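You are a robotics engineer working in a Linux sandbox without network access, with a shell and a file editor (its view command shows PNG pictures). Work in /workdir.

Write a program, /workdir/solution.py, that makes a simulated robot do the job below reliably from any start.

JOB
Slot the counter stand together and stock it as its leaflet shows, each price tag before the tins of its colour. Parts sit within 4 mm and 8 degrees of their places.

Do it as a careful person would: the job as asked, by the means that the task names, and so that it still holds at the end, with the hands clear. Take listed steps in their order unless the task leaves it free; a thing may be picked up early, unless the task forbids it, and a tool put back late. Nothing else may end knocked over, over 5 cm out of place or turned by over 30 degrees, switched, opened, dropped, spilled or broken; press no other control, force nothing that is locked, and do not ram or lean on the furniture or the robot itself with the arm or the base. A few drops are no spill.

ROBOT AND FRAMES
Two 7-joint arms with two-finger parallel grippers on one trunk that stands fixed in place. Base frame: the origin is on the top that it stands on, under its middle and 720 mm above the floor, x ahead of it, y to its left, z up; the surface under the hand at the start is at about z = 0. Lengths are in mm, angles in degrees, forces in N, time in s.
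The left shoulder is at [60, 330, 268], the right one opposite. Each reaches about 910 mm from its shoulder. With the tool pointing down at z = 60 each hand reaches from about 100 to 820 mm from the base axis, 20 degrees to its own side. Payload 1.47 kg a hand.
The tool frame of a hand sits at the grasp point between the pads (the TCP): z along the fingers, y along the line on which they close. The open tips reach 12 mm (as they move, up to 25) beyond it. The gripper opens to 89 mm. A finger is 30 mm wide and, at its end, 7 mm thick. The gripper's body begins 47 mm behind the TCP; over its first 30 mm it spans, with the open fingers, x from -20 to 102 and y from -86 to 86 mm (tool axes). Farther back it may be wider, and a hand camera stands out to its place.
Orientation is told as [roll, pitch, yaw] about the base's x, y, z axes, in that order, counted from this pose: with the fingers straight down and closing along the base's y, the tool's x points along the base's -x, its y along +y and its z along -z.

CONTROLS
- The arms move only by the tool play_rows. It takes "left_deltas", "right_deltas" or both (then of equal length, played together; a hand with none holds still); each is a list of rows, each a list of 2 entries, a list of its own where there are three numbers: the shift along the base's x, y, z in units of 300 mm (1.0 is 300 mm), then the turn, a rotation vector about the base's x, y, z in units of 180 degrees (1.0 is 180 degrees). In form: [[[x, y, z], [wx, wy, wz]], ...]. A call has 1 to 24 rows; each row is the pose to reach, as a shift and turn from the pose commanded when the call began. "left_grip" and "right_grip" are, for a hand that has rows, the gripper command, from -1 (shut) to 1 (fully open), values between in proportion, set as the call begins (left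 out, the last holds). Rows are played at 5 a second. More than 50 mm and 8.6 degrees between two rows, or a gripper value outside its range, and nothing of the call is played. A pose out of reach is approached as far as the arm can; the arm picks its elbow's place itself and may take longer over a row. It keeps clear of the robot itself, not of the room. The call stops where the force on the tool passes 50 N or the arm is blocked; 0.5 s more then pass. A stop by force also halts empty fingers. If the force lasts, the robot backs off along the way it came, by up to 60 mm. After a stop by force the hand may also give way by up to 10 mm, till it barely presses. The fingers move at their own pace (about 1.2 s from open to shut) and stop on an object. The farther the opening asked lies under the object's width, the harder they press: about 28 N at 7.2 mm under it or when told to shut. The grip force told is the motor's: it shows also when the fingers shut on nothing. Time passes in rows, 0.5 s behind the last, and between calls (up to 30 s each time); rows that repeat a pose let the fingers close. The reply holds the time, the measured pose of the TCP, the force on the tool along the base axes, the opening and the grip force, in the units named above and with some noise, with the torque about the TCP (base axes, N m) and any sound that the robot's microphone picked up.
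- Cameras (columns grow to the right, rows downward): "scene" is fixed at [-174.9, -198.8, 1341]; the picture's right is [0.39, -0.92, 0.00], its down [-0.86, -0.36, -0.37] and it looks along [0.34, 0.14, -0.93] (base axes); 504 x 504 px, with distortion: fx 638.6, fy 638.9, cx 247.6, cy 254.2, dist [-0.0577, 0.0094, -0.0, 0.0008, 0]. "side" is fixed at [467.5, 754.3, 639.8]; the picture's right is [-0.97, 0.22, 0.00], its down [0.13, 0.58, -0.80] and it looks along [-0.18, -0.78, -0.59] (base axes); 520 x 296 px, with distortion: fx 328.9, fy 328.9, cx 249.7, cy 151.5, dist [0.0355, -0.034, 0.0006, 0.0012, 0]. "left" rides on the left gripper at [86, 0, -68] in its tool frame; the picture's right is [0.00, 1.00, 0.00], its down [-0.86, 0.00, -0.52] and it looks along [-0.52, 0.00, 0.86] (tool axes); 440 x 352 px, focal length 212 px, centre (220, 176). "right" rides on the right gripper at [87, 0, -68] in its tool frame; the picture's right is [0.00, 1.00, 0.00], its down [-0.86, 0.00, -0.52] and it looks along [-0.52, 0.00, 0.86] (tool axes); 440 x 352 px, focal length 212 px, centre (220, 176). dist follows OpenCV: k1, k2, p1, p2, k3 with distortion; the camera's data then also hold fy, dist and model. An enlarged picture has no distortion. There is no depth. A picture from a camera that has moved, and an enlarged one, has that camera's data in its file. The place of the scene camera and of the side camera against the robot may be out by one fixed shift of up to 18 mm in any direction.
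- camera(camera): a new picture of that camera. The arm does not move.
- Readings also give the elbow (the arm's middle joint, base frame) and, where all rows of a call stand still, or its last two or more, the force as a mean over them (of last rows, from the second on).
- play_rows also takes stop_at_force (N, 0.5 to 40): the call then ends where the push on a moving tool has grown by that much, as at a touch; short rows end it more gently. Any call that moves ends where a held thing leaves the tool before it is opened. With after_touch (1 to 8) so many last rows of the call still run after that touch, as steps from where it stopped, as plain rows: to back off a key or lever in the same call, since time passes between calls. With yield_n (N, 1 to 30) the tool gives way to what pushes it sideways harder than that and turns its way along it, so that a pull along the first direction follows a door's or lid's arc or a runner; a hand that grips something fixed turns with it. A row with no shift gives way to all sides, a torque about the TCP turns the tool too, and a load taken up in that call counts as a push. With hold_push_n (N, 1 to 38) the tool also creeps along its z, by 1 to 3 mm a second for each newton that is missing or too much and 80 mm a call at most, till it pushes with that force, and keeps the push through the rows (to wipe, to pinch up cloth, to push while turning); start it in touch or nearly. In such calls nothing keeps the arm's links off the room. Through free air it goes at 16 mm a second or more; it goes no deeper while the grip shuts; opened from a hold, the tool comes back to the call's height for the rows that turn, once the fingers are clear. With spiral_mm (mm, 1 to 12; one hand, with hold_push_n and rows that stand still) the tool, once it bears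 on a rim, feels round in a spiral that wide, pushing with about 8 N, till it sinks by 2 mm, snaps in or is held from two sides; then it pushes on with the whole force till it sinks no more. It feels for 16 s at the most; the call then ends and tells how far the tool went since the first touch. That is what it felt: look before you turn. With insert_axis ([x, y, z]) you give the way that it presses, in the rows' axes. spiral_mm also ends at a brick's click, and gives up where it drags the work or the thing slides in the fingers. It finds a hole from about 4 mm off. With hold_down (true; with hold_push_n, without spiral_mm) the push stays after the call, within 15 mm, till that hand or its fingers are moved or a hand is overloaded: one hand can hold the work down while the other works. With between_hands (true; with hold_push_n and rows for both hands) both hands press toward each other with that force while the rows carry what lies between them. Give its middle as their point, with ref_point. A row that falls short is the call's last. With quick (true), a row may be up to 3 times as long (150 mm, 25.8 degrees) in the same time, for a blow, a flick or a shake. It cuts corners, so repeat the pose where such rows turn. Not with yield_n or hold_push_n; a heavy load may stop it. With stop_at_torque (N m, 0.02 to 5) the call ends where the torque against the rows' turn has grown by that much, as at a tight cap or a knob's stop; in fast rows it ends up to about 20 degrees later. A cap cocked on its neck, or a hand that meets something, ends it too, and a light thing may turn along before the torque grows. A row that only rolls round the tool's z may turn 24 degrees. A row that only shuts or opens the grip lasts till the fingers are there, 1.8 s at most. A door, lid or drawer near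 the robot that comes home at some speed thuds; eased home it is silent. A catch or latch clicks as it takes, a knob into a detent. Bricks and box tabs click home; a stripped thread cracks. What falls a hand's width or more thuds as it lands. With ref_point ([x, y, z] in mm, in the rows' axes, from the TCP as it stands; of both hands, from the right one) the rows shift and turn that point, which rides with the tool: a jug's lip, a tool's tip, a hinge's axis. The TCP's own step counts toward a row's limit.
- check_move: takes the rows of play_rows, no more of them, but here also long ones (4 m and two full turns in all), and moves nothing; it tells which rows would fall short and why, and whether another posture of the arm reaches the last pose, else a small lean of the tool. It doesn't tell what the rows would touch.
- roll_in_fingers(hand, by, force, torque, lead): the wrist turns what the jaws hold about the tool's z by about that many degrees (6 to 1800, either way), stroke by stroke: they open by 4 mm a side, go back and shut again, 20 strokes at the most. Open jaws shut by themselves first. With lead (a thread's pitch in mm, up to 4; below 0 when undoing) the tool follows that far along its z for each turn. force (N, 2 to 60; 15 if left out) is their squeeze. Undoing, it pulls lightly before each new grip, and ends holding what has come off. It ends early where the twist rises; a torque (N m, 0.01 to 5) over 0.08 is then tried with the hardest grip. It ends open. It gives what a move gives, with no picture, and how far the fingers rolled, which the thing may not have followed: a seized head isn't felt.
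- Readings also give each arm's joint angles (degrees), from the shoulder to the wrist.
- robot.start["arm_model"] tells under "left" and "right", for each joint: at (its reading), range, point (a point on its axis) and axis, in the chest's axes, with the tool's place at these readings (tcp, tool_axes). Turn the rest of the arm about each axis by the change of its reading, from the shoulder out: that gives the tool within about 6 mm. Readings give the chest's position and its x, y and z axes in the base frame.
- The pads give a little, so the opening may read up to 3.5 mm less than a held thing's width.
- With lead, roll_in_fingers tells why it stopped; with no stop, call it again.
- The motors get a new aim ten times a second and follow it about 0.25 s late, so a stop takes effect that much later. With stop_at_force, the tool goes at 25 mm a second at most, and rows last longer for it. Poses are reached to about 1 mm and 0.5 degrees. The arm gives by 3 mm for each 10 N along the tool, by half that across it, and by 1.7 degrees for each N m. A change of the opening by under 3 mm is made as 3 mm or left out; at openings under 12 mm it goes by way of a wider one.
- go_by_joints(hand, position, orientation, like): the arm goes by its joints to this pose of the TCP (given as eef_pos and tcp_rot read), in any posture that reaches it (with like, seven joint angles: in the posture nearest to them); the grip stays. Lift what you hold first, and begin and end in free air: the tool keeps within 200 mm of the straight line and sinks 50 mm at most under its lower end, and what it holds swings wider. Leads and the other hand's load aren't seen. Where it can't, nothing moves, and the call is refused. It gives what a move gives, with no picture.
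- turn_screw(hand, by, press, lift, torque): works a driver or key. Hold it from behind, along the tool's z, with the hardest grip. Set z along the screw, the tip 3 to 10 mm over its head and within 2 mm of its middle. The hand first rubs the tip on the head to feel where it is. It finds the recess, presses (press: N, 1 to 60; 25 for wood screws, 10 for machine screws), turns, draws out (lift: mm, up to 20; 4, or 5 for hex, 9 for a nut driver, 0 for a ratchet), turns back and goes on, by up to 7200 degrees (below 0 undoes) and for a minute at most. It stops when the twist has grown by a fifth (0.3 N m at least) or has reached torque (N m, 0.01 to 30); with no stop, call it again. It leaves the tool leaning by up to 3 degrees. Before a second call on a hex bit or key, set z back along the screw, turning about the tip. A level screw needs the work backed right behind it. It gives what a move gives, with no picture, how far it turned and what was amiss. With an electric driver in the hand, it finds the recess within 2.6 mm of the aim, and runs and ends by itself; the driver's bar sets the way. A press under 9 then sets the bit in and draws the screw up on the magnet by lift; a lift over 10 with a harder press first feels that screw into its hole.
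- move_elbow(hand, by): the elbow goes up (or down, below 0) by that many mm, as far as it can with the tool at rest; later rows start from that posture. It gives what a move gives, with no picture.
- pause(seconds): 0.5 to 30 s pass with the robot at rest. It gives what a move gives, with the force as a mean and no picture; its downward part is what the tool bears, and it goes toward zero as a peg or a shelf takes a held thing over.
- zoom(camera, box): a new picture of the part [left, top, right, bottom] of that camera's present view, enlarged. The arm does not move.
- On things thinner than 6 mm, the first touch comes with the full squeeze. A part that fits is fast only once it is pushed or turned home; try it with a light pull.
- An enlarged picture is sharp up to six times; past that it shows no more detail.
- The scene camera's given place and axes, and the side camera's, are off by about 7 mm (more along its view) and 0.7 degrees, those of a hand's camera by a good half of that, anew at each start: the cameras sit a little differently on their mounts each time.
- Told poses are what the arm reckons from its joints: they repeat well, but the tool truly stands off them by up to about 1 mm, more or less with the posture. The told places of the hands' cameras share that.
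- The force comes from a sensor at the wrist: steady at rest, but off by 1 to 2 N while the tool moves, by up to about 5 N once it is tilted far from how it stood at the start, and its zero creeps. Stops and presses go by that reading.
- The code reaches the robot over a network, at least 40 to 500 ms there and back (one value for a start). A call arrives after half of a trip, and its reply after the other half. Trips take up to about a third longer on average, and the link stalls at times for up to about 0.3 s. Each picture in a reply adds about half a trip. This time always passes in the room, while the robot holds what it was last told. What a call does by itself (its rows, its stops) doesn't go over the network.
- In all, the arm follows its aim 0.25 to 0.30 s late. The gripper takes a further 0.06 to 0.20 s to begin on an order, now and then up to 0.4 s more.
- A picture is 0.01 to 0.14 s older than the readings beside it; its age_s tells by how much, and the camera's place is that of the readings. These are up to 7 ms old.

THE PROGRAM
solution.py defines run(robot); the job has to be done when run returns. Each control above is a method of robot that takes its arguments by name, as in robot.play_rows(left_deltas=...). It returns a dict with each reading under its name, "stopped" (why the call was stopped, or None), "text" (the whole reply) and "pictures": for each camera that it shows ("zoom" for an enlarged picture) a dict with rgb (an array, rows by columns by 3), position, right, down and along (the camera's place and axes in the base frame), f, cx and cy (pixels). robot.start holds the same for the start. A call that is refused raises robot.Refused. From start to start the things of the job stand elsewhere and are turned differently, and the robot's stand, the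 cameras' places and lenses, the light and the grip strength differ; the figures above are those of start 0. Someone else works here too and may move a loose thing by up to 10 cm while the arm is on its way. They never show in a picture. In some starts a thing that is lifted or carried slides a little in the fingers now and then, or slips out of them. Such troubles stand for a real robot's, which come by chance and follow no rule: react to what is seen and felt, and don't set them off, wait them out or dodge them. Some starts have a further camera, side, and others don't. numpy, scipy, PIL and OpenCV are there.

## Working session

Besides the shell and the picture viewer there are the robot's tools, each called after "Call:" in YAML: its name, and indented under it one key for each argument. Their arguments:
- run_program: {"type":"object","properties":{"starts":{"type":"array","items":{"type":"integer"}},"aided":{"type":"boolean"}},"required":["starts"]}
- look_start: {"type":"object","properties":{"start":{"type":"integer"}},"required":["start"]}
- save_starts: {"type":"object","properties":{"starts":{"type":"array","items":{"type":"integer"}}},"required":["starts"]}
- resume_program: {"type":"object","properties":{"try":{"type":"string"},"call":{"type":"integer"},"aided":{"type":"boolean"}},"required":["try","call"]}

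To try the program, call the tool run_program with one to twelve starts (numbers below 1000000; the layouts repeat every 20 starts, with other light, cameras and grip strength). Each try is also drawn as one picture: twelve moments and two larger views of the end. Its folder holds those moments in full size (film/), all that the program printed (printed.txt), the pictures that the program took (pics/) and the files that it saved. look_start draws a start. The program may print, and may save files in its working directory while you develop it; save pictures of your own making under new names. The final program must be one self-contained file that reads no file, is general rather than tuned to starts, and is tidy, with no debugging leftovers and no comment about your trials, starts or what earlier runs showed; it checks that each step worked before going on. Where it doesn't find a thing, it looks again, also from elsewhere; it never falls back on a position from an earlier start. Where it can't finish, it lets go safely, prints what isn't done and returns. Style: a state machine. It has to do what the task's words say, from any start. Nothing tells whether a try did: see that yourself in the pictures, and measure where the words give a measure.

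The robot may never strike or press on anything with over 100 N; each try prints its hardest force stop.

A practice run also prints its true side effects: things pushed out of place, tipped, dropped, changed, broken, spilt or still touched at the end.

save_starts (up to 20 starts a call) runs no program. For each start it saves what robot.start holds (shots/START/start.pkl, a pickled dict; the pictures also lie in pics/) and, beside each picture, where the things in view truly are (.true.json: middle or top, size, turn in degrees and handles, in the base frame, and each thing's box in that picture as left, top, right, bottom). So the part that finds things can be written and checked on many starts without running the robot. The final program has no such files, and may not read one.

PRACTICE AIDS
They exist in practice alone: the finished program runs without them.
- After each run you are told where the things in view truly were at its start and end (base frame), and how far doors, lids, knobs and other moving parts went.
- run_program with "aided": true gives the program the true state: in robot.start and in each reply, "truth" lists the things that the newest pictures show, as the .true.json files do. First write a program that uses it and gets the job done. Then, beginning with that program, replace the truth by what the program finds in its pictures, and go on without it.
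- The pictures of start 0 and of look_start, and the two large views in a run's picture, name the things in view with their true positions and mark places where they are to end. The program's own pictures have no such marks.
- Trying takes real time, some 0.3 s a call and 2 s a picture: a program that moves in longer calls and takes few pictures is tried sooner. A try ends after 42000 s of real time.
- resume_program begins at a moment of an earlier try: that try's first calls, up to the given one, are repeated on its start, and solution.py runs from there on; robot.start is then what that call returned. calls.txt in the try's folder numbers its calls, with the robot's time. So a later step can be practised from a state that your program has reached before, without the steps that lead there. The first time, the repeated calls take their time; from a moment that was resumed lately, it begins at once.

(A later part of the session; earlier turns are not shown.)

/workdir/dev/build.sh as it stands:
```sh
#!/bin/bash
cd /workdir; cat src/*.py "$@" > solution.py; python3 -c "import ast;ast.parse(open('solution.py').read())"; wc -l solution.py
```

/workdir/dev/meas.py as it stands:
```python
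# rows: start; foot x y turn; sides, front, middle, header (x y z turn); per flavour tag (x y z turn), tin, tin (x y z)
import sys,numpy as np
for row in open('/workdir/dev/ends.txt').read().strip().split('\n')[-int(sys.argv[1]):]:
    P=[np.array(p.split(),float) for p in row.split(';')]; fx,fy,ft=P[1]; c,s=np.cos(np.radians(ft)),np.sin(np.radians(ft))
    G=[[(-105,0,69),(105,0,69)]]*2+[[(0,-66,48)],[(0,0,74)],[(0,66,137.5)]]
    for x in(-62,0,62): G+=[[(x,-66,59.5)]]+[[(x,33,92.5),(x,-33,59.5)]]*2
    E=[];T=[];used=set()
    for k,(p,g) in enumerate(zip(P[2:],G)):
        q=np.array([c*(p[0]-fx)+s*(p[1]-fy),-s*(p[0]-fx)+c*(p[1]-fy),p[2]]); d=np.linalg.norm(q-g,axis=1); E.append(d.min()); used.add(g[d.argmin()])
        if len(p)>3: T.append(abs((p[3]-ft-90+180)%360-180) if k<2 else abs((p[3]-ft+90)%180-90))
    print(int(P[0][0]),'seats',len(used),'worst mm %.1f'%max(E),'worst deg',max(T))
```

```bash
cd /workdir; tail -2 dev/ends.txt; cat >> dev/ends.txt <<'E'
500;317 -1 -88;313 103 69 2;321 -106 69 2;251 -4 48 -88;317 -2 74 -88;383 1 138 -88;249 58 60 -88;348 62 93;281 59 60;251 -3 60 -88;350 -1 93;284 -2 60;254 -66 60 -88;353 -63 93;287 -65 60
515;281 3 174;384 -9 69 -96;176 15 69 -97;288 68 48 173;280 3 74 174;272 -63 138 173;349 61 60 174;339 -38 93;347 28 60;289 68 60 173;285 35 60;277 -30 93;228 75 60 173;216 -23 93;223 42 60
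518;286 -29 -1;182 -28 69 89;392 -30 69 89;286 -95 48 -1;287 -29 74 -1;288 37 138 0;225 -95 60 -1;226 4 93;225 -62 60;285 -95 60 -2;287 -63 60;288 4 93;347 -96 60 -1;349 3 93;348 -64 60
E
python3 dev/meas.py 3; ls runs/078_start515 runs/078_start515/pics | head -20; ls runs/078_start515/pics | wc -l; head -5 runs/078_start515/calls.txt; cat runs/078_start515/printed.txt
```

```text
405;271 -100 150;361 -152 69 -120;179 -48 69 -120;304 -43 48 150;270 -100 74 150;237 -157 138 150;357 -73 60 150;308 -160 93;342 -102 60;305 -43 60 150;288 -72 60;255 -129 93;251 -13 60 150;201 -98 93;234 -41 60
407;350 -34 -91;351 70 69 -1;349 -140 69 -1;284 -33 48 -91;350 -35 74 -91;416 -36 138 -91;285 29 60 90;318 28 60;384 27 93;284 -32 60 -91;318 -34 60;383 -34 93;283 -95 60 -91;382 -97 93;317 -96 60
500 seats 14 worst mm 1.5 worst deg 0.0
515 seats 14 worst mm 2.2 worst deg 1.0
518 seats 14 worst mm 2.5 worst deg 1.0
runs/078_start515:
calls.txt
film
film.png
pics
printed.txt
solution.py

runs/078_start515/pics:
000_left.json
000_left.png
000_right.json
000_right.png
000_scene.json
000_scene.png
000_side.json
000_side.png
029_zoom.json
029_zoom.png
030_zoom.json
490
1 4.6 s play_rows
2 5.7 s go_by_joints
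3 6.7 s go_by_joints
4 7.8 s go_by_joints
5 8.8 s go_by_joints
Setback: the vanilla tag has slid too far in the fingers.
Setback: the vanilla tag has slid too far in the fingers.
Setback: the vanilla tag has slid too far in the fingers.
Setback: the vanilla tag has slid too far in the fingers.
Setback: the vanilla tag has slid too far in the fingers.
Setback: the vanilla tag has slid too far in the fingers.
Setback: the vanilla tag has slid too far in the fingers.
Setback: the vanilla tag has slid too far in the fingers.
Setback: the vanilla tag has slid too far in the fingers.
Setback: the vanilla tag has slid too far in the fingers.
The stand is built and stocked.
```

```bash
cd /workdir; cat src/80_layout.py
```

```text
# ------------------------------------------------------------------ layout

SLANTS = apply(yaws(np.arange(0, 360, 45)), [(0.7, 0, 1)])[:, 0]  # directions to look down from


def tilted(circle_part, step, tilts):
    """Turns with each of the tilts about a part's length, at headings over so many degrees."""
    return paired(yaws(np.arange(0, circle_part, step)), pose_of(turn=np.outer(tilts, X)))


def aimed(pose, axis, direction):
    """The pose turned the least way, so that what pointed along the axis points in that direction."""
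    return pose_of(pose[:3, 3], unit(np.cross(axis, direction)) * angle(axis, direction)) @ moved(pose, -pose[:3, 3])


def levelled(pose):
    """The pose turned the least way, so that one of its axes stands upright."""
    axis = pose[:3, np.abs(pose[2, :3]).argmax()]
    return aimed(pose, axis * np.sign(axis[2]), Z)


def around(place, reach, height):
    """Points that fill a box on the table round a place."""
    return grid(span(reach, reach), span(reach, reach), (2, height)) + place * [1, 1, 0]


def edge_points(body, most=60):
    return apply(body.pose, body.shape.dots[thinned(len(body.shape.dots), most)])


def resting_play(part):
    """How far a part at rest may well be off from where it was seen, in its own six directions."""
    level = np.sqrt(1 - np.minimum(part.pose[2, :3] ** 2, 1))
    turns = {TIN: (0.5, 0.5, 0), TAG: (3, 1, 3)}.get(part.shape, (1, 0.4, 0.6))
    return np.r_[0.8 + 2.2 * level, turns]


def slid(tool, hold, reach, swing=0):
    """Poses to which a part may have slid and turned between the pads, besides swinging by that angle."""
    steps = reach * grid(span(1, 0.125), [0], span(1, 0.15), [0], span(1, 0.125), [0])
    return tool @ pose_of(steps[:, :3] + 12 * Z, steps[:, 3:] + swing * Y) @ pose_of(-12 * Z) @ hold


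def held_play(hold):
    """The same for a part in the fingers, which can slide and turn between the pads."""
    across = np.minimum(np.abs(hold[1, :3]), 1)
    return np.r_[2 + 3 * np.sqrt(1 - across**2), 0.5 + 2.5 * across]


class Layout:
    """The things of the job, and the ways to find them."""

    AREA, VERGE = np.array([[110, -560], [560, 560]]), 170  # where the work lies, and the table's width round that
    # The merits of a thing that is gone, that is where it should be, that a search may take, and beyond doubt.
    ABSENT, SURE, FOUND, PLAIN = 0.13, 0.3, 0.37, 0.55
    FOOT_PLAY = np.array([6, 6, 6, 0.6, 0.6, 3])
    CAMERA_PLAY, STATION_PLAY = np.repeat([9, 0.8], 3), np.repeat([0.6, 0.08], 3)

    def __init__(self, cell):
        self.cell = cell
        self.foot, self.leaflet = Body("stand foot", FOOT, "grey"), Body("leaflet", LEAFLET, "paper")
        self.rack, self.tray = Body("board rack", RACK, "wood"), Body("tray", TRAY, "grey")
        self.crates, self.carton = Body("crates", CRATES, "blue"), Body("carton", CARTON)
        self.boards = [Body("header board", CROSS["header"], "brown"),
                       Body("side board", SIDE, "red"), Body("side board", SIDE, "red"),
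                       Body("middle board", CROSS["middle"], "orange"), Body("front board", CROSS["front"], "cream")]
        self.tins = [Body(f"{flavour} tin", TIN, flavour) for flavour in FLAVOURS * 2]
        self.tags = [Body(f"{flavour} tag", TAG, flavour) for flavour in FLAVOURS]
        self.parts = self.boards + self.tins + self.tags
        cell.bodies += [self.foot, self.leaflet, self.rack, self.tray, self.crates, self.carton, *self.parts]
        self.overview, self.flavours, self.last_seen = [], None, {}
        self.missing = Counter()  # how often each part has been sought in vain

    def places(self, step, heights=(0,), near=None, reach=0):
        """Places within `reach` of one place, or else of the work area."""
        low, high = (self.AREA if near is None else near[:2]) + [[-reach], [reach]]
        return grid(np.arange(low[0], high[0], step), np.arange(low[1], high[1], step), heights)

    def find(self, views, body, places, turns, play, tries=4, sure=SURE):
        """Search for a body; it is left out of the model if it isn't found."""
        body.base = None
        found = search(views, body, self.cell.known(), places, turns, play, tries) > sure
        if not found:
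            body.pose = None
        return found

    def wider_looks(self):
        """The wide views of the work area, again and again, each time with one more from elsewhere."""
        yield self.overview
        for y, side in ((0, 0.5), (-280, 0.3), (280, -0.3), (0, -0.5), (-280, -0.2), (280, 0.2)):
            station = self.cell.look(around(np.array([330, y, 0]), 170, 60), [(-0.3, side, 1)])
            self.overview += self.cell.shoot(station)
            yield self.overview

    def from_two_sides(self, points, towards, grain=0.5):
        """Views of the points from about one of the directions, and from the far side of that."""
        first = self.cell.look(points, towards)
        views = self.cell.shoot(first, points, grain)
        back = 0.6 * unit((points.mean(0) - first.pose[:3, 3]) * [1, 1, 0]) + Z
        return views + self.cell.shoot(self.cell.look(points, apply(yaws([-60, 0, 60]), [back])[:, 0]), points, grain)

    # the foot and the cameras

    def find_anywhere(self, body, headings):
        if not any(self.find(views, body, self.places(10), yaws(headings), np.array([9, 9, 0, 0, 0, 5]), 6,
                             max(0.42 - 0.04 * looks, self.SURE)) for looks, views in enumerate(self.wider_looks())):
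            raise Unseen(f"the {body.name} is not to be seen")

    def take_overview(self):
        for arm in self.cell.arms.values():
            arm.park()
        self.overview = self.cell.shoot(self.cell.station("scene"), grid(*self.AREA.T, [0]))

    def sight_foot(self, station):
        """Close views of the foot, where its corners show in the first, and how much better it fits turned about."""
        foot, start, results = self.foot, self.foot.pose, []
        wide = self.cell.shoot(station, around(foot.place, 260, 40), 3)
        station.camera.balance(wide[0])
        for turn in (0, 180):
            merit = search(wide, foot, self.cell.known(), self.places(7, near=start[:3, 3], reach=100),
                           yaws(heading(start) + turn + span(6, 6)), self.FOOT_PLAY, sunk=40)
            results.append((merit, foot.pose @ pose_of(turn=turn * Z)))
        merit, foot.pose = best_of(results)
        if merit < self.SURE:
            foot.pose = start
            return []
        views = self.cell.shoot(station, foot.corners)
        corners = views[0].pixels(apply(foot.pose, FOOT_BOX))
        foot.pose = pose_of(foot.place * [1, 1, 0], heading(foot.pose) * Z)
        return [(views, corners, results[1][0] - results[0][0])]

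    def walk_round_foot(self):
        """Sightings of the foot by the scene camera, and by each hand's camera from three sides."""
        sightings = self.sight_foot(self.cell.station("scene"))
        if not sightings:
            self.overview = [view for view in self.overview if view.camera.name in HANDS]
        for arm in self.cell.arms.values():
            for towards in ((0, 0.7, 1), (-0.55, 0, 1), (0, -0.7, 1))[::SENSE[arm.hand]]:
                station = self.cell.look(edge_points(self.foot), [towards], [arm])
                sightings += self.sight_foot(station)
                self.overview += self.cell.shoot(station)
                if not sightings:
                    raise Unseen("the stand's foot is lost from sight")
            arm.park()
        return sightings

    def foot_corners(self, views):
        """Where the foot's corners show in the first view, as these views alone have it."""
        foot, start = self.foot, self.foot.pose
        climb(views, foot, [foot], 0.6 * self.FOOT_PLAY)
        fit(views, [foot], [foot], {foot: self.FOOT_PLAY})
        corners, foot.pose = views[0].pixels(apply(foot.pose, FOOT_BOX)), start
        return corners

    def align(self, play, views, corners):
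        """Move the foot and the cameras until its corners show there in the views; returns each view's miss."""
        starts = [thing.pose for thing in play]

        def misses(state):
            for (thing, scale), start, step in zip(play.items(), starts, state.reshape(-1, 6)):
                thing.pose = start @ pose_of(*(scale * step).reshape(2, 3))
            points = apply(self.foot.pose, FOOT_BOX)
            return np.array([(view.pixels(points) - pixels) * view.pixel_size(self.foot.place)
                             for view, pixels in zip(views, corners)])

        best = least_squares(lambda state: np.append(state, misses(state)), np.zeros(6 * len(play)), loss="soft_l1")
        return norm(misses(best.x)).mean(-1)

    def calibrate(self):
        """Look at the foot from several sides, to learn where it is and how each camera sits."""
        foot = self.foot
        sightings, corners, votes = zip(*self.walk_round_foot())
        firsts = [views[0] for views in sightings]
        play = {foot: np.array([20, 20, 0, 0, 0, 5]), **{view.camera: self.CAMERA_PLAY for view in firsts}}
        self.align(play, firsts, corners)
        foot.pose = foot.pose @ pose_of(turn=180 * (sum(votes) > 0) * Z)
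        misses = self.align(play, firsts, [self.foot_corners(views) for views in sightings])
        agreed = [views for views, miss in zip(sightings, misses) if miss < 3]
        if any([views[0].camera.name for views in agreed].count(hand) < 2
               or apart(np.eye(4), self.cell.cameras[hand].pose)[1] > 3 for hand in HANDS):
            raise Unseen("the views of the stand's foot don't agree")
        views = sum(agreed, [])
        fit(views, [foot], [foot], {**play, **{view.station: self.STATION_PLAY for view in views}}, (1.5, 1, 0.7))

    # the surroundings

    def read_leaflet(self):
        """Find the leaflet and read from it the flavours' order, left to right."""
        cell, leaflet = self.cell, self.leaflet
        places = grid(np.arange(380, 620, 7), np.arange(-200, 460, 7), [0])
        poses = paired(pose_of(places), yaws(span(16, 8) - 90))
        for views in self.wider_looks():
            if read_plan_view(views, leaflet, cell.known(), poses)[1] > 0.3:
                points = apply(leaflet.pose @ SHEET, grid((-100, 210), (0, 200), [1]))
                close = cell.shoot(cell.look(points, [(leaflet.pose @ SHEET)[:3, 2] + Z]), points, 1.2)
                steps = grid(span(24, 3), span(24, 3), [0], [0], [0], span(12, 4))
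                near = leaflet.pose @ pose_of(steps[:, :3], steps[:, 3:])
                self.flavours, score = read_plan_view(close, leaflet, cell.known(), near)
                if score > 0.5:
                    climb(close + views, leaflet, cell.known(), np.array([8, 14, 0, 0, 0, 7]))
                    return
            leaflet.pose = None
        raise Unseen("the leaflet is not to be read")

    def find_crates(self):
        """Place the crates where the views turn blue across their edges."""
        poses = pose_of(grid(np.arange(320, 560, 5), np.arange(-520, -40, 5), [0]), -90 * Z)
        inward, scores = 10 * CRATES.ways[:, [1, 0, 2]], 0
        for view in self.overview:
            blue = cv2.morphologyEx(np.float32(view.likeness("blue") > 0.3), cv2.MORPH_CLOSE, np.ones((15, 15)))
            clear = (1 - blue) * open_pixels(view, self.crates, self.cell.known(), 0)
            scores += (view.read(blue, apply(poses, CRATES.dots + inward))
                       * view.read(clear, apply(poses, CRATES.dots - inward))).mean(-1)
        if scores.max() > 0.3:
            self.crates.pose = self.carton.pose = poses[scores > 0.9 * scores.max()].mean(0)

    def find_surroundings(self):
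        self.read_leaflet()
        self.find_crates()
        self.find_anywhere(self.rack, np.arange(-180, 0, 7.5))
        self.cell.keep_out = [HEAD, LOW_ZONE]

    # loose parts

    def ways_to_rest(self, part, near, reach):
        """How a part may rest, the likeliest first: places, turns, play, and a bonus to its merit."""
        def anywhere(step, heights):
            return self.places(step, heights, near, reach)

        half = part.shape.high
        if part in self.last_seen:
            last = self.last_seen[part]
            nearby = last[:3, 3] + grid(span(9, 3), span(9, 3), span(4, 4))
            yield nearby, moved(last, -last[None, :3, 3]), 3 * ANY_WAY, 0.02
        if part.shape is TIN:
            yield anywhere(6, [half[2] + 2]), yaws([-90]), (5, 5, 2, 0.5, 0.5, 0), 0.08
            yield anywhere(7, [half[1] + 2]), tilted(180, 12, [90]), (5, 2, 5, 2, 7, 0), 0
        elif part.shape is TAG:
            rail = grid(span(100, 3), [RAIL_Y], [RAIL_TOP + TAG_BRIDGE - half[2]])
            yield apply(self.tray.pose, rail), yaws([heading(self.tray.pose)]), (3, 2, 1, 1, 0.3, 1), 0.1
            yield anywhere(5, [half[2] + 2]), tilted(180, 15, [0]), (4, 4, 2, 1, 0.3, 8), 0.04
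            yield anywhere(5, [half[1] + 2]), tilted(180, 15, [90]), (4, 2, 4, 1, 8, 0.3), 0.04
            yield anywhere(5, [half[2]]), tilted(180, 15, (-60, -30, 30, 60)), (4, 4, 4, 15, 6, 10), 0
        else:
            rows = apply(self.rack.pose, grid(span(120, 6), span(100, 3), [RACK_TOP + half[2]]))
            ways = heading(self.rack.pose) + np.array([0, 180] if part.shape is SIDE else [0])
            yield rows, yaws(*(way + span(4, 2) for way in ways)), (5, 2.5, 0.5, 0.3, 0.2, 1), 0.1
            yield anywhere(10, [half[1] + 2]), tilted(360, 8, (-90, 90)), (8, 2, 8, 1, 5, 1), 0
            yield anywhere(10, [RIB_TOP - 10, RIB_TOP + 2]), tilted(360, 8, (-90, 90)), (8, 10, 8, 10, 5, 7), -0.01
        if part in self.last_seen or part in self.missing:
            for heights in np.arange(10, 130, 12).reshape(2, -1):
                yield anywhere(12, heights), ANY_TURN, np.repeat([min(0.3 * norm(half), 9), 10], 3), -0.04

    def find_part(self, views, part, near=None, reach=0):
        """Search for a part round a place, or all over the work area."""
        results, part.base = [(0, None)], None
        for places, turns, play, bonus in self.ways_to_rest(part, near, reach):
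            merit = search(views, part, self.cell.known(), places, turns, np.array(play))
            if merit > self.FOUND:
                doubtful = part in self.last_seen and merit < self.PLAIN
                results.append((merit + (min(bonus, 0.02) if doubtful else bonus), part.pose))
            if bonus >= 0.08 and merit + bonus > self.PLAIN + 0.2 * (part in self.last_seen):
                break
        part.pose = best_of(results)[1]
        return part.pose is not None

    def find_boards(self):
        views = self.from_two_sides(apply(self.rack.pose, grid((-130, 130), (-100, 100), (8, 130))),
                                    [(-0.15, 0.45, 1), (-0.15, -0.45, 1)])
        for board in self.boards:
            self.find_part(views, board)
        climb(views, self.rack, self.cell.known(), np.array([9, 9, 0, 0, 0, 2]))
        self.reconcile(views, [self.rack, *self.boards])

    def find_goods(self):
        for views in self.wider_looks():
            found = [tin.place for tin in self.tins if self.find_part(views, tin)]
            if len(found) > 2:
                break
        else:
            raise Unseen("the tins are not to be seen")
        middle = np.mean(found, 0) * [1, 1, 0] - 30 * X
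        views = self.from_two_sides(middle + grid((-130, 110), (-140, 170), (12, 60)), [(0, 0.4, 1), (0, -0.4, 1)])
        views += [view for view in self.overview if view.camera.name == "scene"]
        for tin in self.tins:
            if tin.pose is None or not self.confirm(views, tin, np.array([3, 3, 2, 0.3, 0.3, 0])):
                self.find_part(views, tin, middle, 230)
        self.find_tray(views, middle)
        self.reconcile(views, [self.tray, *self.tins])
        for tag in self.tags:
            self.find_part(views, tag, self.tray.place, 230)

    def find_tray(self, views, near):
        """Its rail hardly shows, so the tins tell which way it faces: they stand towards its back."""
        tray, play = self.tray, np.array([8, 8, 0, 0, 0, 4])
        if not self.find(views, tray, self.places(8, near=near, reach=80), yaws(np.arange(-180, 0, 6)), play, 4, 0.2):
            raise Unseen("the tray is not to be seen")
        if sum(apply(inv(tray.pose), tin.place)[1] for tin in self.tins if tin.pose is not None) < 0:
            tray.pose = tray.pose @ pose_of(turn=180 * Z)
            climb(views, tray, self.cell.known(), play / 2)

    def reconcile(self, views, bodies):
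        """Fit the bodies and the places of the cameras together, so that the views agree."""
        bodies = [body for body in bodies if body.pose is not None]
        fit(views, bodies, self.cell.known(), {**{view.station: 2 * self.STATION_PLAY for view in views},
                                               **{body: resting_play(body) for body in bodies}}, (3, 2, 1.5, 1))

    def lose(self, part):
        """Take a part out of the model, and remember where to look for it."""
        self.last_seen[part], self.cell.keep_out = part.pose, [HEAD, LOW_ZONE]
        part.base = None
        part.pose = None

    def confirm(self, views, part, play):
        """Fit a part to the views; it counts as lost if they don't show it about where it should be."""
        start = part.pose
        if climb(views, part, self.cell.known(), play) > self.SURE:
            if part.shape is TIN and part in self.last_seen and upside_down(views, part, self.cell.known()):
                part.pose = part.pose @ pose_of(turn=180 * X)
            return True
        part.pose = start
        self.lose(part)
        return False

    def audit(self, views):
        """Lose each loose part that the views should show but don't, or whose rack has moved; True if there is none."""
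        bodies, start = self.cell.known(), self.rack.pose
        loose = [part for part in self.cell.standing() if part in self.parts and part.base is None]
        if set(loose) & set(self.boards) and share_in_sight(views, self.rack, bodies) > 0.1:
            self.follow(views, self.rack)
        missing = [part for part in loose if part in self.boards and apart(start, self.rack.pose)[0] > 6
                   or share_in_sight(views, part, bodies) > 0.2
                   and evidence(views, part, bodies, part.pose[None], 2).prod() < self.ABSENT**2]
        for part in missing:
            self.lose(part)
        return not missing

    def follow(self, views, body):
        """Search round its place for a thing that holds parts, in case it has been moved."""
        bodies = self.cell.known()
        merit, start = climb(views, body, bodies, np.array([3, 3, 0, 0, 0, 1])), body.pose
        if search(views, body, bodies, self.places(6, near=body.place, reach=115),
                  yaws(heading(start) + span(40, 5)), np.array([5, 5, 0, 0, 0, 3])) < max(merit + 0.08, 0.25):
            body.pose = start

    def look_round(self, part):
        """Look closely where a part was last seen, for it and for all that has been moved; True if it is found."""
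        holder = self.rack if part in self.boards else self.tray
        near = self.last_seen.get(part, holder.pose)[:3, 3]
        views = self.from_two_sides(around(near, 150, 70), CHANCE.permutation(SLANTS)[:3] + 0.4 * Z)
        self.audit(views)
        for body in (self.foot, self.rack, self.tray):
            if share_in_sight(views, body, self.cell.known()) > 0.4:
                self.follow(views, body)
        for lost in self.parts:
            if lost is part or lost.own_pose is None and lost not in self.missing:
                self.find_part(views, lost, near, 220)
                if lost.pose is not None and norm((lost.place - near)[:2]) > 130 and not self.stands_ready(lost):
                    self.lose(lost)
        return part.pose is not None

    def seek(self, part):
        """Look for a lost part where it was last seen, and then all over the table."""
        for arm in self.cell.arms.values():
            arm.rise()
        last = self.last_seen.get(part)
        if not (self.look_round(part) or self.last_seen.get(part) is not last and self.look_round(part)):
            self.missing[part] += 1
            self.take_overview()
            for views in self.wider_looks():
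                if self.find_part(views, part, reach=self.VERGE):
                    self.lose(part)
                    if self.look_round(part):
                        break
            self.overview = []
        if part.pose is not None:
            del self.missing[part]

    def study(self, part):
        """Look closely at the ends of a part that lies about, to learn just how it lies and which way up."""
        cell, views, half = self.cell, [], part.shape.high
        length = np.eye(3)[half.argmax()]
        for end in (-length, length):
            face = apply(part.pose, (half.max() + 1) * end + 0.7 * grid(*[span(1, 1)] * 3) * half * (1 - length))
            views += cell.shoot(cell.look(face, [0.7 * part.pose[:3, :3] @ end + Z]),
                                apply(part.pose, part.shape.corners + 6 * unit(part.shape.corners)))
        results, stations = [], {view.station: self.STATION_PLAY for view in views}
        for level, turn in itertools.product((False, True), [0] if part.shape in (TIN, SIDE) else (0, 180)):
            part.pose = best_of(results or [(0, part.pose)])[1] @ pose_of(turn=turn * X)
            if level:
                part.pose = levelled(part.pose)
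            turns = 0.3 + 4 * np.abs(part.pose[2, :3]) if level else (8, 4, 4)
            climb(views, part, cell.known(), np.r_[4, 4, 5, turns])
            fit(views, [part], cell.known(), {part: np.r_[3, 3, 3, turns], **stations})
            merit = evidence(views, part, cell.known(), part.pose[None], 0.3).mean()
            results.append((merit + (0.03 * part.pose[2, 2] + 0.04 * level) * (part.shape is TAG), part.pose))
        part.pose = best_of(results)[1]
        if part.shape is TIN:
            part.pose = frame(part.place, Z + 0.01 * X, part.pose[:3, 2])
        return self.confirm(views, part, 0.3 * ANY_WAY)

    def find_in_fingers(self, views, arm, reach):
        """Learn how the arm's load sits, be it even swung round between the pads; False if the views don't tell."""
        part, bodies, results = arm.load, self.cell.known(), [(self.SURE, arm.load.pose)]
        for swing in span(105, 35):
            poses = slid(arm.tool, arm.hold, reach, swing)
            part.pose = poses[len(poses) // 2]
            scan(views, part, bodies, poses, 1 + reach / 20)
            scan(views, part, bodies, slid(arm.tool, inv(arm.tool) @ part.pose, 0.45 * reach), 1.2)
            merit = climb(views, part, bodies, 2.5 * ANY_WAY)
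            doubt = 0.0007 * abs(swing) / np.clip(share_in_sight(views, part, bodies), 0.1, 1) ** 2
            results.append((merit - doubt, part.pose))
        merit, part.pose = best_of(results)
        arm.hold = inv(arm.tool) @ part.pose
        return merit > self.SURE

    def squared(self, part, grip):
        """The part's pose, turned about the grip, without the slight tilt that its measurement may have."""
        level = levelled(part.pose)
        if apart(level, part.pose)[1] > 4.5 and not self.in_rack(part):
            return part.pose
        return moved(level, (part.pose @ grip - level @ grip)[:3, 3])

    def in_rack(self, part):
        return part in self.boards and self.stands_ready(part) and self.rack.distance(part.place * [[1, 1, 0]])[0] < 1

    def stands_ready(self, part):
        """Whether a part stands upright; a tag has to be on the tray's rail as well."""
        pose = inv(self.tray.pose) @ part.pose
        return pose[2, 2] > 0.97 and (part.shape is not TAG or abs(pose[1, 3] - RAIL_Y) < 4 and pose[2, 3] > 21)

    def loose(self, name):
        return [part for part in self.cell.known() if part.name == name and part.base is None]

    def vain_searches(self, name):
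        return min((self.missing[part] for part in self.parts if part.name == name and part.base is None), default=0)

    def update(self, name):
        """Find what is lost, and make sure of the next part if it lies about."""
        for part in 2 * self.parts:
            if part.own_pose is None and (part.name == name or part not in self.missing):
                self.seek(part)
        if not self.loose(name):
            raise Unseen(f"the {name} is not to be seen")
        self.cell.keep_out = [HEAD]
        for part in self.loose(name):
            if not self.stands_ready(part) and not self.study(part):
                raise Unseen(f"the {name} is not where it was")

    # the stand

    def built(self):
        return [self.foot] + [part for part in self.parts if part.base is self.foot]

    def register(self, views):
        """Shift the stand to where the first view has it, and the other views, which count too, to agree with that."""
        bodies, shifts, scores = self.cell.known(), grid(span(8, 1), span(8, 1), [0]), {}
        for view, body in itertools.product(views, self.built()):
            length = len(view.outline(body, bodies)[0]) * body.shape.step
            edges = evidence([view], body, bodies, moved(body.pose, shifts), 1)[0]
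            scores[view.station] = scores.get(view.station, 100) + length * edges
        first, trust = scores.pop(views[0].station), 1 - 0.3 * np.tanh((norm(shifts[:, None] - shifts) / 4) ** 2)
        joint = first + sum((trust * score).max(-1) for score in scores.values())
        best = (joint * (1 - 0.015 * norm(shifts))).argmax()
        self.foot.pose = moved(self.foot.pose, shifts[best])
        for station, score in scores.items():
            station.pose = moved(station.pose, shifts[best] - shifts[(trust[best] * score).argmax()])

    def stand_shows(self, views):
        """Fit the stand to the views; True if they show it about where it should be."""
        foot, bodies = self.foot, self.cell.known()
        self.register(views)
        fit(views, self.built(), bodies, {foot: np.array([3, 3, 0.5, 0, 0, 0.6])}, (2.5, 1.5))
        merits = [merit_of(views, body, bodies) for body in self.built() if share_in_sight(views, body, bodies) > 0.1]
        return bool(merits) and max(np.median(merits), merits[0] - 0.1) > self.SURE

    def follow_foot(self, views):
        """Make sure where the stand is; it may have been moved."""
        foot = self.foot
        foot.pose = start = pose_of(foot.place * [1, 1, 0], heading(foot.pose) * Z)
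        if not self.stand_shows(views):
            self.follow(views, foot)
            if not self.stand_shows(views):
                foot.pose = start
                raise Unseen("the stand is not where it was")

    def look_at_stand(self, aside):
        """Views of all that is built, from the front, or so much aside of it, and from behind."""
        self.follow_foot(self.cell.shoot(self.cell.look(around(self.foot.place, 190, 60), [Z])))
        points = np.vstack([edge_points(body, 16) for body in self.built()])
        return self.anchored(self.from_two_sides(points, [self.foot.pose[:3, :3] @ (aside, -0.7, 1)]))

    def frames(self, views):
        """The play of the stand and of the views, in the frame of the first view."""
        stations = {view.station: self.STATION_PLAY / 2 for view in views if view.station is not views[0].station}
        return {self.foot: np.array([0.25, 0.25, 0.15, 0.03, 0.03, 0.15]), **stations}

    def anchored(self, views):
        """The views, after they and the stand have been brought to agree."""
        self.register(views)
        fit(views, self.built(), self.cell.known(), self.frames(views), (2.5, 1.5, 1))
        return views

    def gauge(self, views, part, play, poses, slack=3):
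        """Measure a part against the stand in anchored views, near its pose or one of the others; returns its merit."""
        bodies = self.cell.known()
        results = [(climb(views, part, bodies, scope) + bonus, part.pose)
                   for scope, bonus in ((play / 4, 0.02), (play, 0), (play + slack, -0.03))]
        scan(views, part, bodies, poses, 1.5)
        results.append((climb(views, part, bodies, play / 2) - 0.02, part.pose))
        part.pose = best_of(results)[1]
        fit(views, [*self.built(), part], bodies, {**self.frames(views), part: play / 2}, (1.5, 1, 0.7))
        return merit_of(views, part, bodies)

    def gauge_load(self, views, arm, in_doubt):
        """The same for an arm's load; if in doubt, also from a guess that it has slid far down."""
        part, play, results = arm.load, held_play(arm.hold), []
        slack = 3 if part.shape is TIN else 3 * (play > 2.5)  # only a round part can tilt across the pads
        for slide, reach, bonus in [(0, 32, 0), (22, 12, -0.075)] if in_doubt else [(0, 16, 0)]:
            part.pose = moved(arm.tool @ arm.hold, -slide * Z)
            merit = self.gauge(views, part, play, slid(arm.tool, inv(arm.tool) @ part.pose, reach), slack)
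            results.append((merit + bonus, part.pose))
        merit, part.pose = best_of(results)
        return merit
```

```bash
cd /workdir; cat dev/mk.py; cat dev/rv.py | head -80; python3 - <<'E'
import re
L=[l.split() for l in open('runs/078_start515/calls.txt')]
s='';prev=None
for l in L:
    n=int(l[0]); c={'play_rows':'p','go_by_joints':'g','pause':'.','zoom':'Z'}.get(l[3],'?')
    if n%100==1: s+='\n%d %s '%(n,l[1])
    s+=c
print(s)
E
```

```text
# mk.py [runs/dir:state[:python]]... [python statements...]: builds solution.py with the hook, optionally resuming saved jobs
import sys,pickle,subprocess
R={}; rest=[]
for a in sys.argv[1:]:
    if not a.startswith('runs/'): rest.append(a); continue
    d,s,*code=a.split(':',2); j=pickle.load(open(d+'/jobs.pkl','rb'))[int(s)]
    t=float(open(d+'/calls.txt').read().split('\n')[j[1]-1].split()[1]); R[t]=(j,code[0] if code else 'pass'); print('resume',d[5:],j[0],'call',j[1],'t',t)
open('/tmp/hook_x.py','w').write(open('/workdir/dev/hook.py').read()+f'_RESUME={R!r}\nJob.MOST_SETBACKS={4 if R else 12}\n'+'\n'.join(rest)+'\n')
subprocess.run(['/workdir/dev/build.sh','/tmp/hook_x.py'])
# revive(dir,state) -> job, views of that run by (local) call number; uses the hook's notes
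exec(open('/workdir/dev/lib.py').read()); exec(open('/workdir/dev/hook.py').read()); _ECHO=True; six=_six
def unpack(r):
    r=dict(r); r['pictures']={k:{**p,'rgb':cv2.imdecode(p['rgb'],-1)} for k,p in r['pictures'].items()}; return r
def revive(d,state):
    job=_revive(pickle.load(open(d+'/jobs.pkl','rb'))[state][2],None); cell=job.cell; cell.call=lambda *a,**k:None; at=dict(cell.readings); V={}; st=None
    for i,(name,kw,r) in enumerate(pickle.load(open(d+'/calls.pkl','rb'))):
        if isinstance(r,str): continue
        cell.readings.update(r)
        if name!='zoom': st=None; continue
        if st is None or st.camera.name!=kw['camera']: st=cell.station(kw['camera'])
        V[i]=(st,r)
    class Lazy(dict):
        def __getitem__(s,k):
            v=dict.__getitem__(s,k)
            if isinstance(v,tuple): v=s[k]=View(v[0],unpack(v[1])['pictures']['zoom'])
            return v
    cell.readings=at; return job,cell,job.layout,Lazy(V)
def show(views,shown,bodies,w=520,n=3,crop=None): stack([overlay(v,shown,bodies,w,crop=crop) for v in views],min(n,len(views)),'/workdir/my/m.png')
import re
def zooms(d,state):
    S=pickle.load(open(d+'/states.pkl','rb')); C=pickle.load(open(d+'/calls.pkl','rb'))
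    return [i for i in range(S[state][1],S[state+1][1]) if C[i][0]=='zoom']

1 4.6 pggggpgggggggggggggggg.ZZZZ.ZZgggggggg.ZZZZZZggggg.ZZZZZZggggg.ZZZZZZgggggggggggggg.ZZZZZZgggg.ZZZZg
101 114.6 ggg.ZZZZZZgggggggggggggggg.Zggg.ZZZZgggg.ZZZZgggg.ZZZZgggggg.ZZZZpggg.Z.Zpppppgggggggggggggggggg.Zp.
201 280.5 Zgggggg.Zppppp.Z.Zpgggg.Z.Zppppppppp.Zpgggggg.Z.Zpppppgggggggggggg.Zp.Zggggggg.Zppppp.Z.Zpgggggggg.Z
301 434.6 .Zpppppggggggggggggggggggg.Zp.Zggggggggg.Zgggggggg.Zppppppp.Zggggg.Zppggggggggggggggggggggggggggggg.
401 569.7 Z.Zpppppgggggggg.Zp.Zggggggggg.Zppppp.Z.Zpggggggggg.Z.Zpppppgggggg.Zp.Zgggg.Zppppp.Z.Zpggggggggggggg
501 716.5 g.Z.Zpppppgggggggggggggg.Zp.Zggggg.Zppppp.Z.Zppggggggggggggggggg.Z.Zpppppggggggggggggggg.Z.Zgpppp.Zp
601 862.1 pgggggggggggggggggggggg.Z.Zpppppggggggggg.Zp.Zgggggggggggggggggggg.Zppppp.Z.Zpggggggggggggg.Z.Zppppp
701 992.1 ggggggggggggggggg.Zp.Zgggggggggg.Zpgggggggggg.Z.Zg.Zp.Zgggggggggg.Zpgggggggggg.Z.Zgg.Zp.Zggggggggggg
801 1119.2 g.Zpgggggggg.Z.Zg.Zp.Zg.Zpg.Z.Zg.Zp.Zg.Zp.Z.Zg.Zp.Zg.Zpggg.Z.Zg.Zp.Zggg.Zpgggg.Z.Zg.Zp.Zgg.Zpg.Z.Zg.
901 1275.3 Zp.Zgggg.Zpggggggg.Z.Zg.Zp.Zggggggggg.Zpgggggg.Z.Zggggggggggggggggggggpppp.Zgggg.Zgggg.ZZZZggggg.ZZZ
1001 1407.6 Z.Zgggggg.Zgggg.Z.Zpppppggggggggggggggggg.Zp.Zggggggggggggg.Zgggggggggggg.Zppppp.Zggggggggggg.Zppggg
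1101 1558.7 gggggggggggggggggg.Z.Zpppppggggggggg.Zpp.Zgggggggggggg.Zgggggggggggggg.Zpppppp.Z.Zppggggggggggggggg.
1201 1695.6 Z.Zpppppgggggggg.Zpp.Zggggg.Zggggggggg.Zppppp.Zggggggggg.Zggggggggg.Zpgggggggggggggggggg.Z.Zpppppggg
1301 1838.2 gggggg.Zpp.Zggggggggggggg.Zgggggggggggggggg.Zppppp.Zgggggggggggggggg.Zggggggggggggggggg.Zpggggggg.Z.
1401 1968.6 Zpppppgggggggggggggg.Zp.Zggg.Zppppp.Z.Zpgggggggggggggggggggggggg.Z.Zpppppgggggggggggggg.Zp.Zgggggggg
1501 2116.8 .Zppppp.Zggggggggggg.Zpgggggggggggggggggggggg.Z.Zpppppggggggggggg.Zp.Zggggggggggg.Zppppp.Z.Zpggggggg
1601 2258.9 ggggggggggg.Zggggg.ZZZZgggggggggg.ZZgggggggggggggg
```

```bash
cd /workdir; ls runs/078_start515/pics | grep png | awk -F_ '$1>=690 && $1<=800' | tr '\n' ' '; python3 - <<'E'
import cv2,numpy as np,glob,os
d='runs/078_start515/pics/'
fs=sorted([f for f in glob.glob(d+'*_zoom.png') if 690<=int(os.path.basename(f).split('_')[0])<=790],key=lambda f:int(os.path.basename(f).split('_')[0]))[:12]
ims=[]
for f in fs:
    im=cv2.resize(cv2.imread(f),(400,320)); cv2.putText(im,os.path.basename(f),(5,20),0,0.6,(0,0,255),2); ims.append(im)
while len(ims)%4: ims.append(ims[0]*0)
cv2.imwrite('my/m.png',np.vstack([np.hstack(ims[i:i+4]) for i in range(0,len(ims),4)]))
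E
```

```text
697_zoom.png 700_zoom.png 722_zoom.png 730_zoom.png 732_zoom.png 748_zoom.png 750_zoom.png 775_zoom.png 778_zoom.png 790_zoom.png 
```

View /workdir/my/m.png

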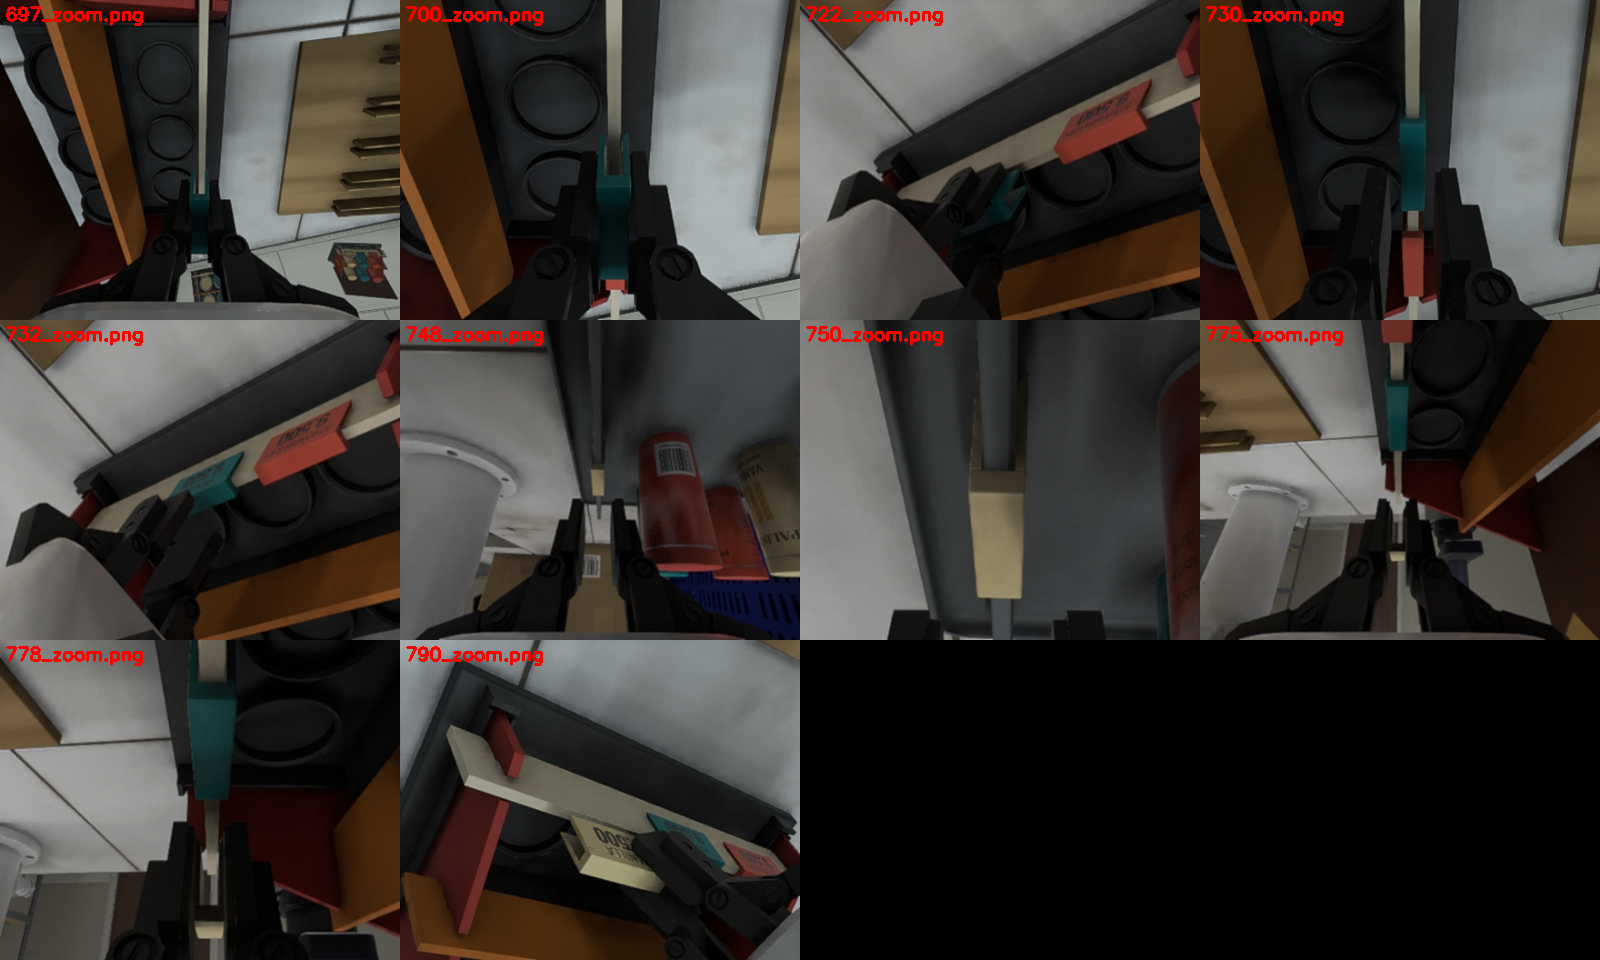

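```bash
cd /workdir; python3 - <<'E'
import cv2,numpy as np,glob,os
d='runs/078_start515/pics/'
n=lambda f:int(os.path.basename(f).split('_')[0])
fs=sorted([f for f in glob.glob(d+'*_zoom.png') if 790<=n(f)<=1045],key=n)
print([n(f) for f in fs])
fs=fs[1:10]+fs[-15:]
ims=[]
for f in fs:
    im=cv2.resize(cv2.imread(f),(300,240)); cv2.putText(im,str(n(f)),(5,20),0,0.6,(0,0,255),2); ims.append(im)
while len(ims)%6: ims.append(ims[0]*0)
cv2.imwrite('my/m.png',np.vstack([np.hstack(ims[i:i+6]) for i in range(0,len(ims),6)]))
E
```

```text
[790, 804, 806, 809, 812, 824, 837, 839, 843, 847, 861, 872, 874, 877, 880, 883, 888, 890, 893, 896, 899, 902, 904, 907, 910, 913, 919, 921, 924, 927, 933, 940, 942, 945, 948, 952, 956, 958, 961, 964, 970, 981, 983, 986, 989, 1000, 1009, 1011, 1038, 1044]
```

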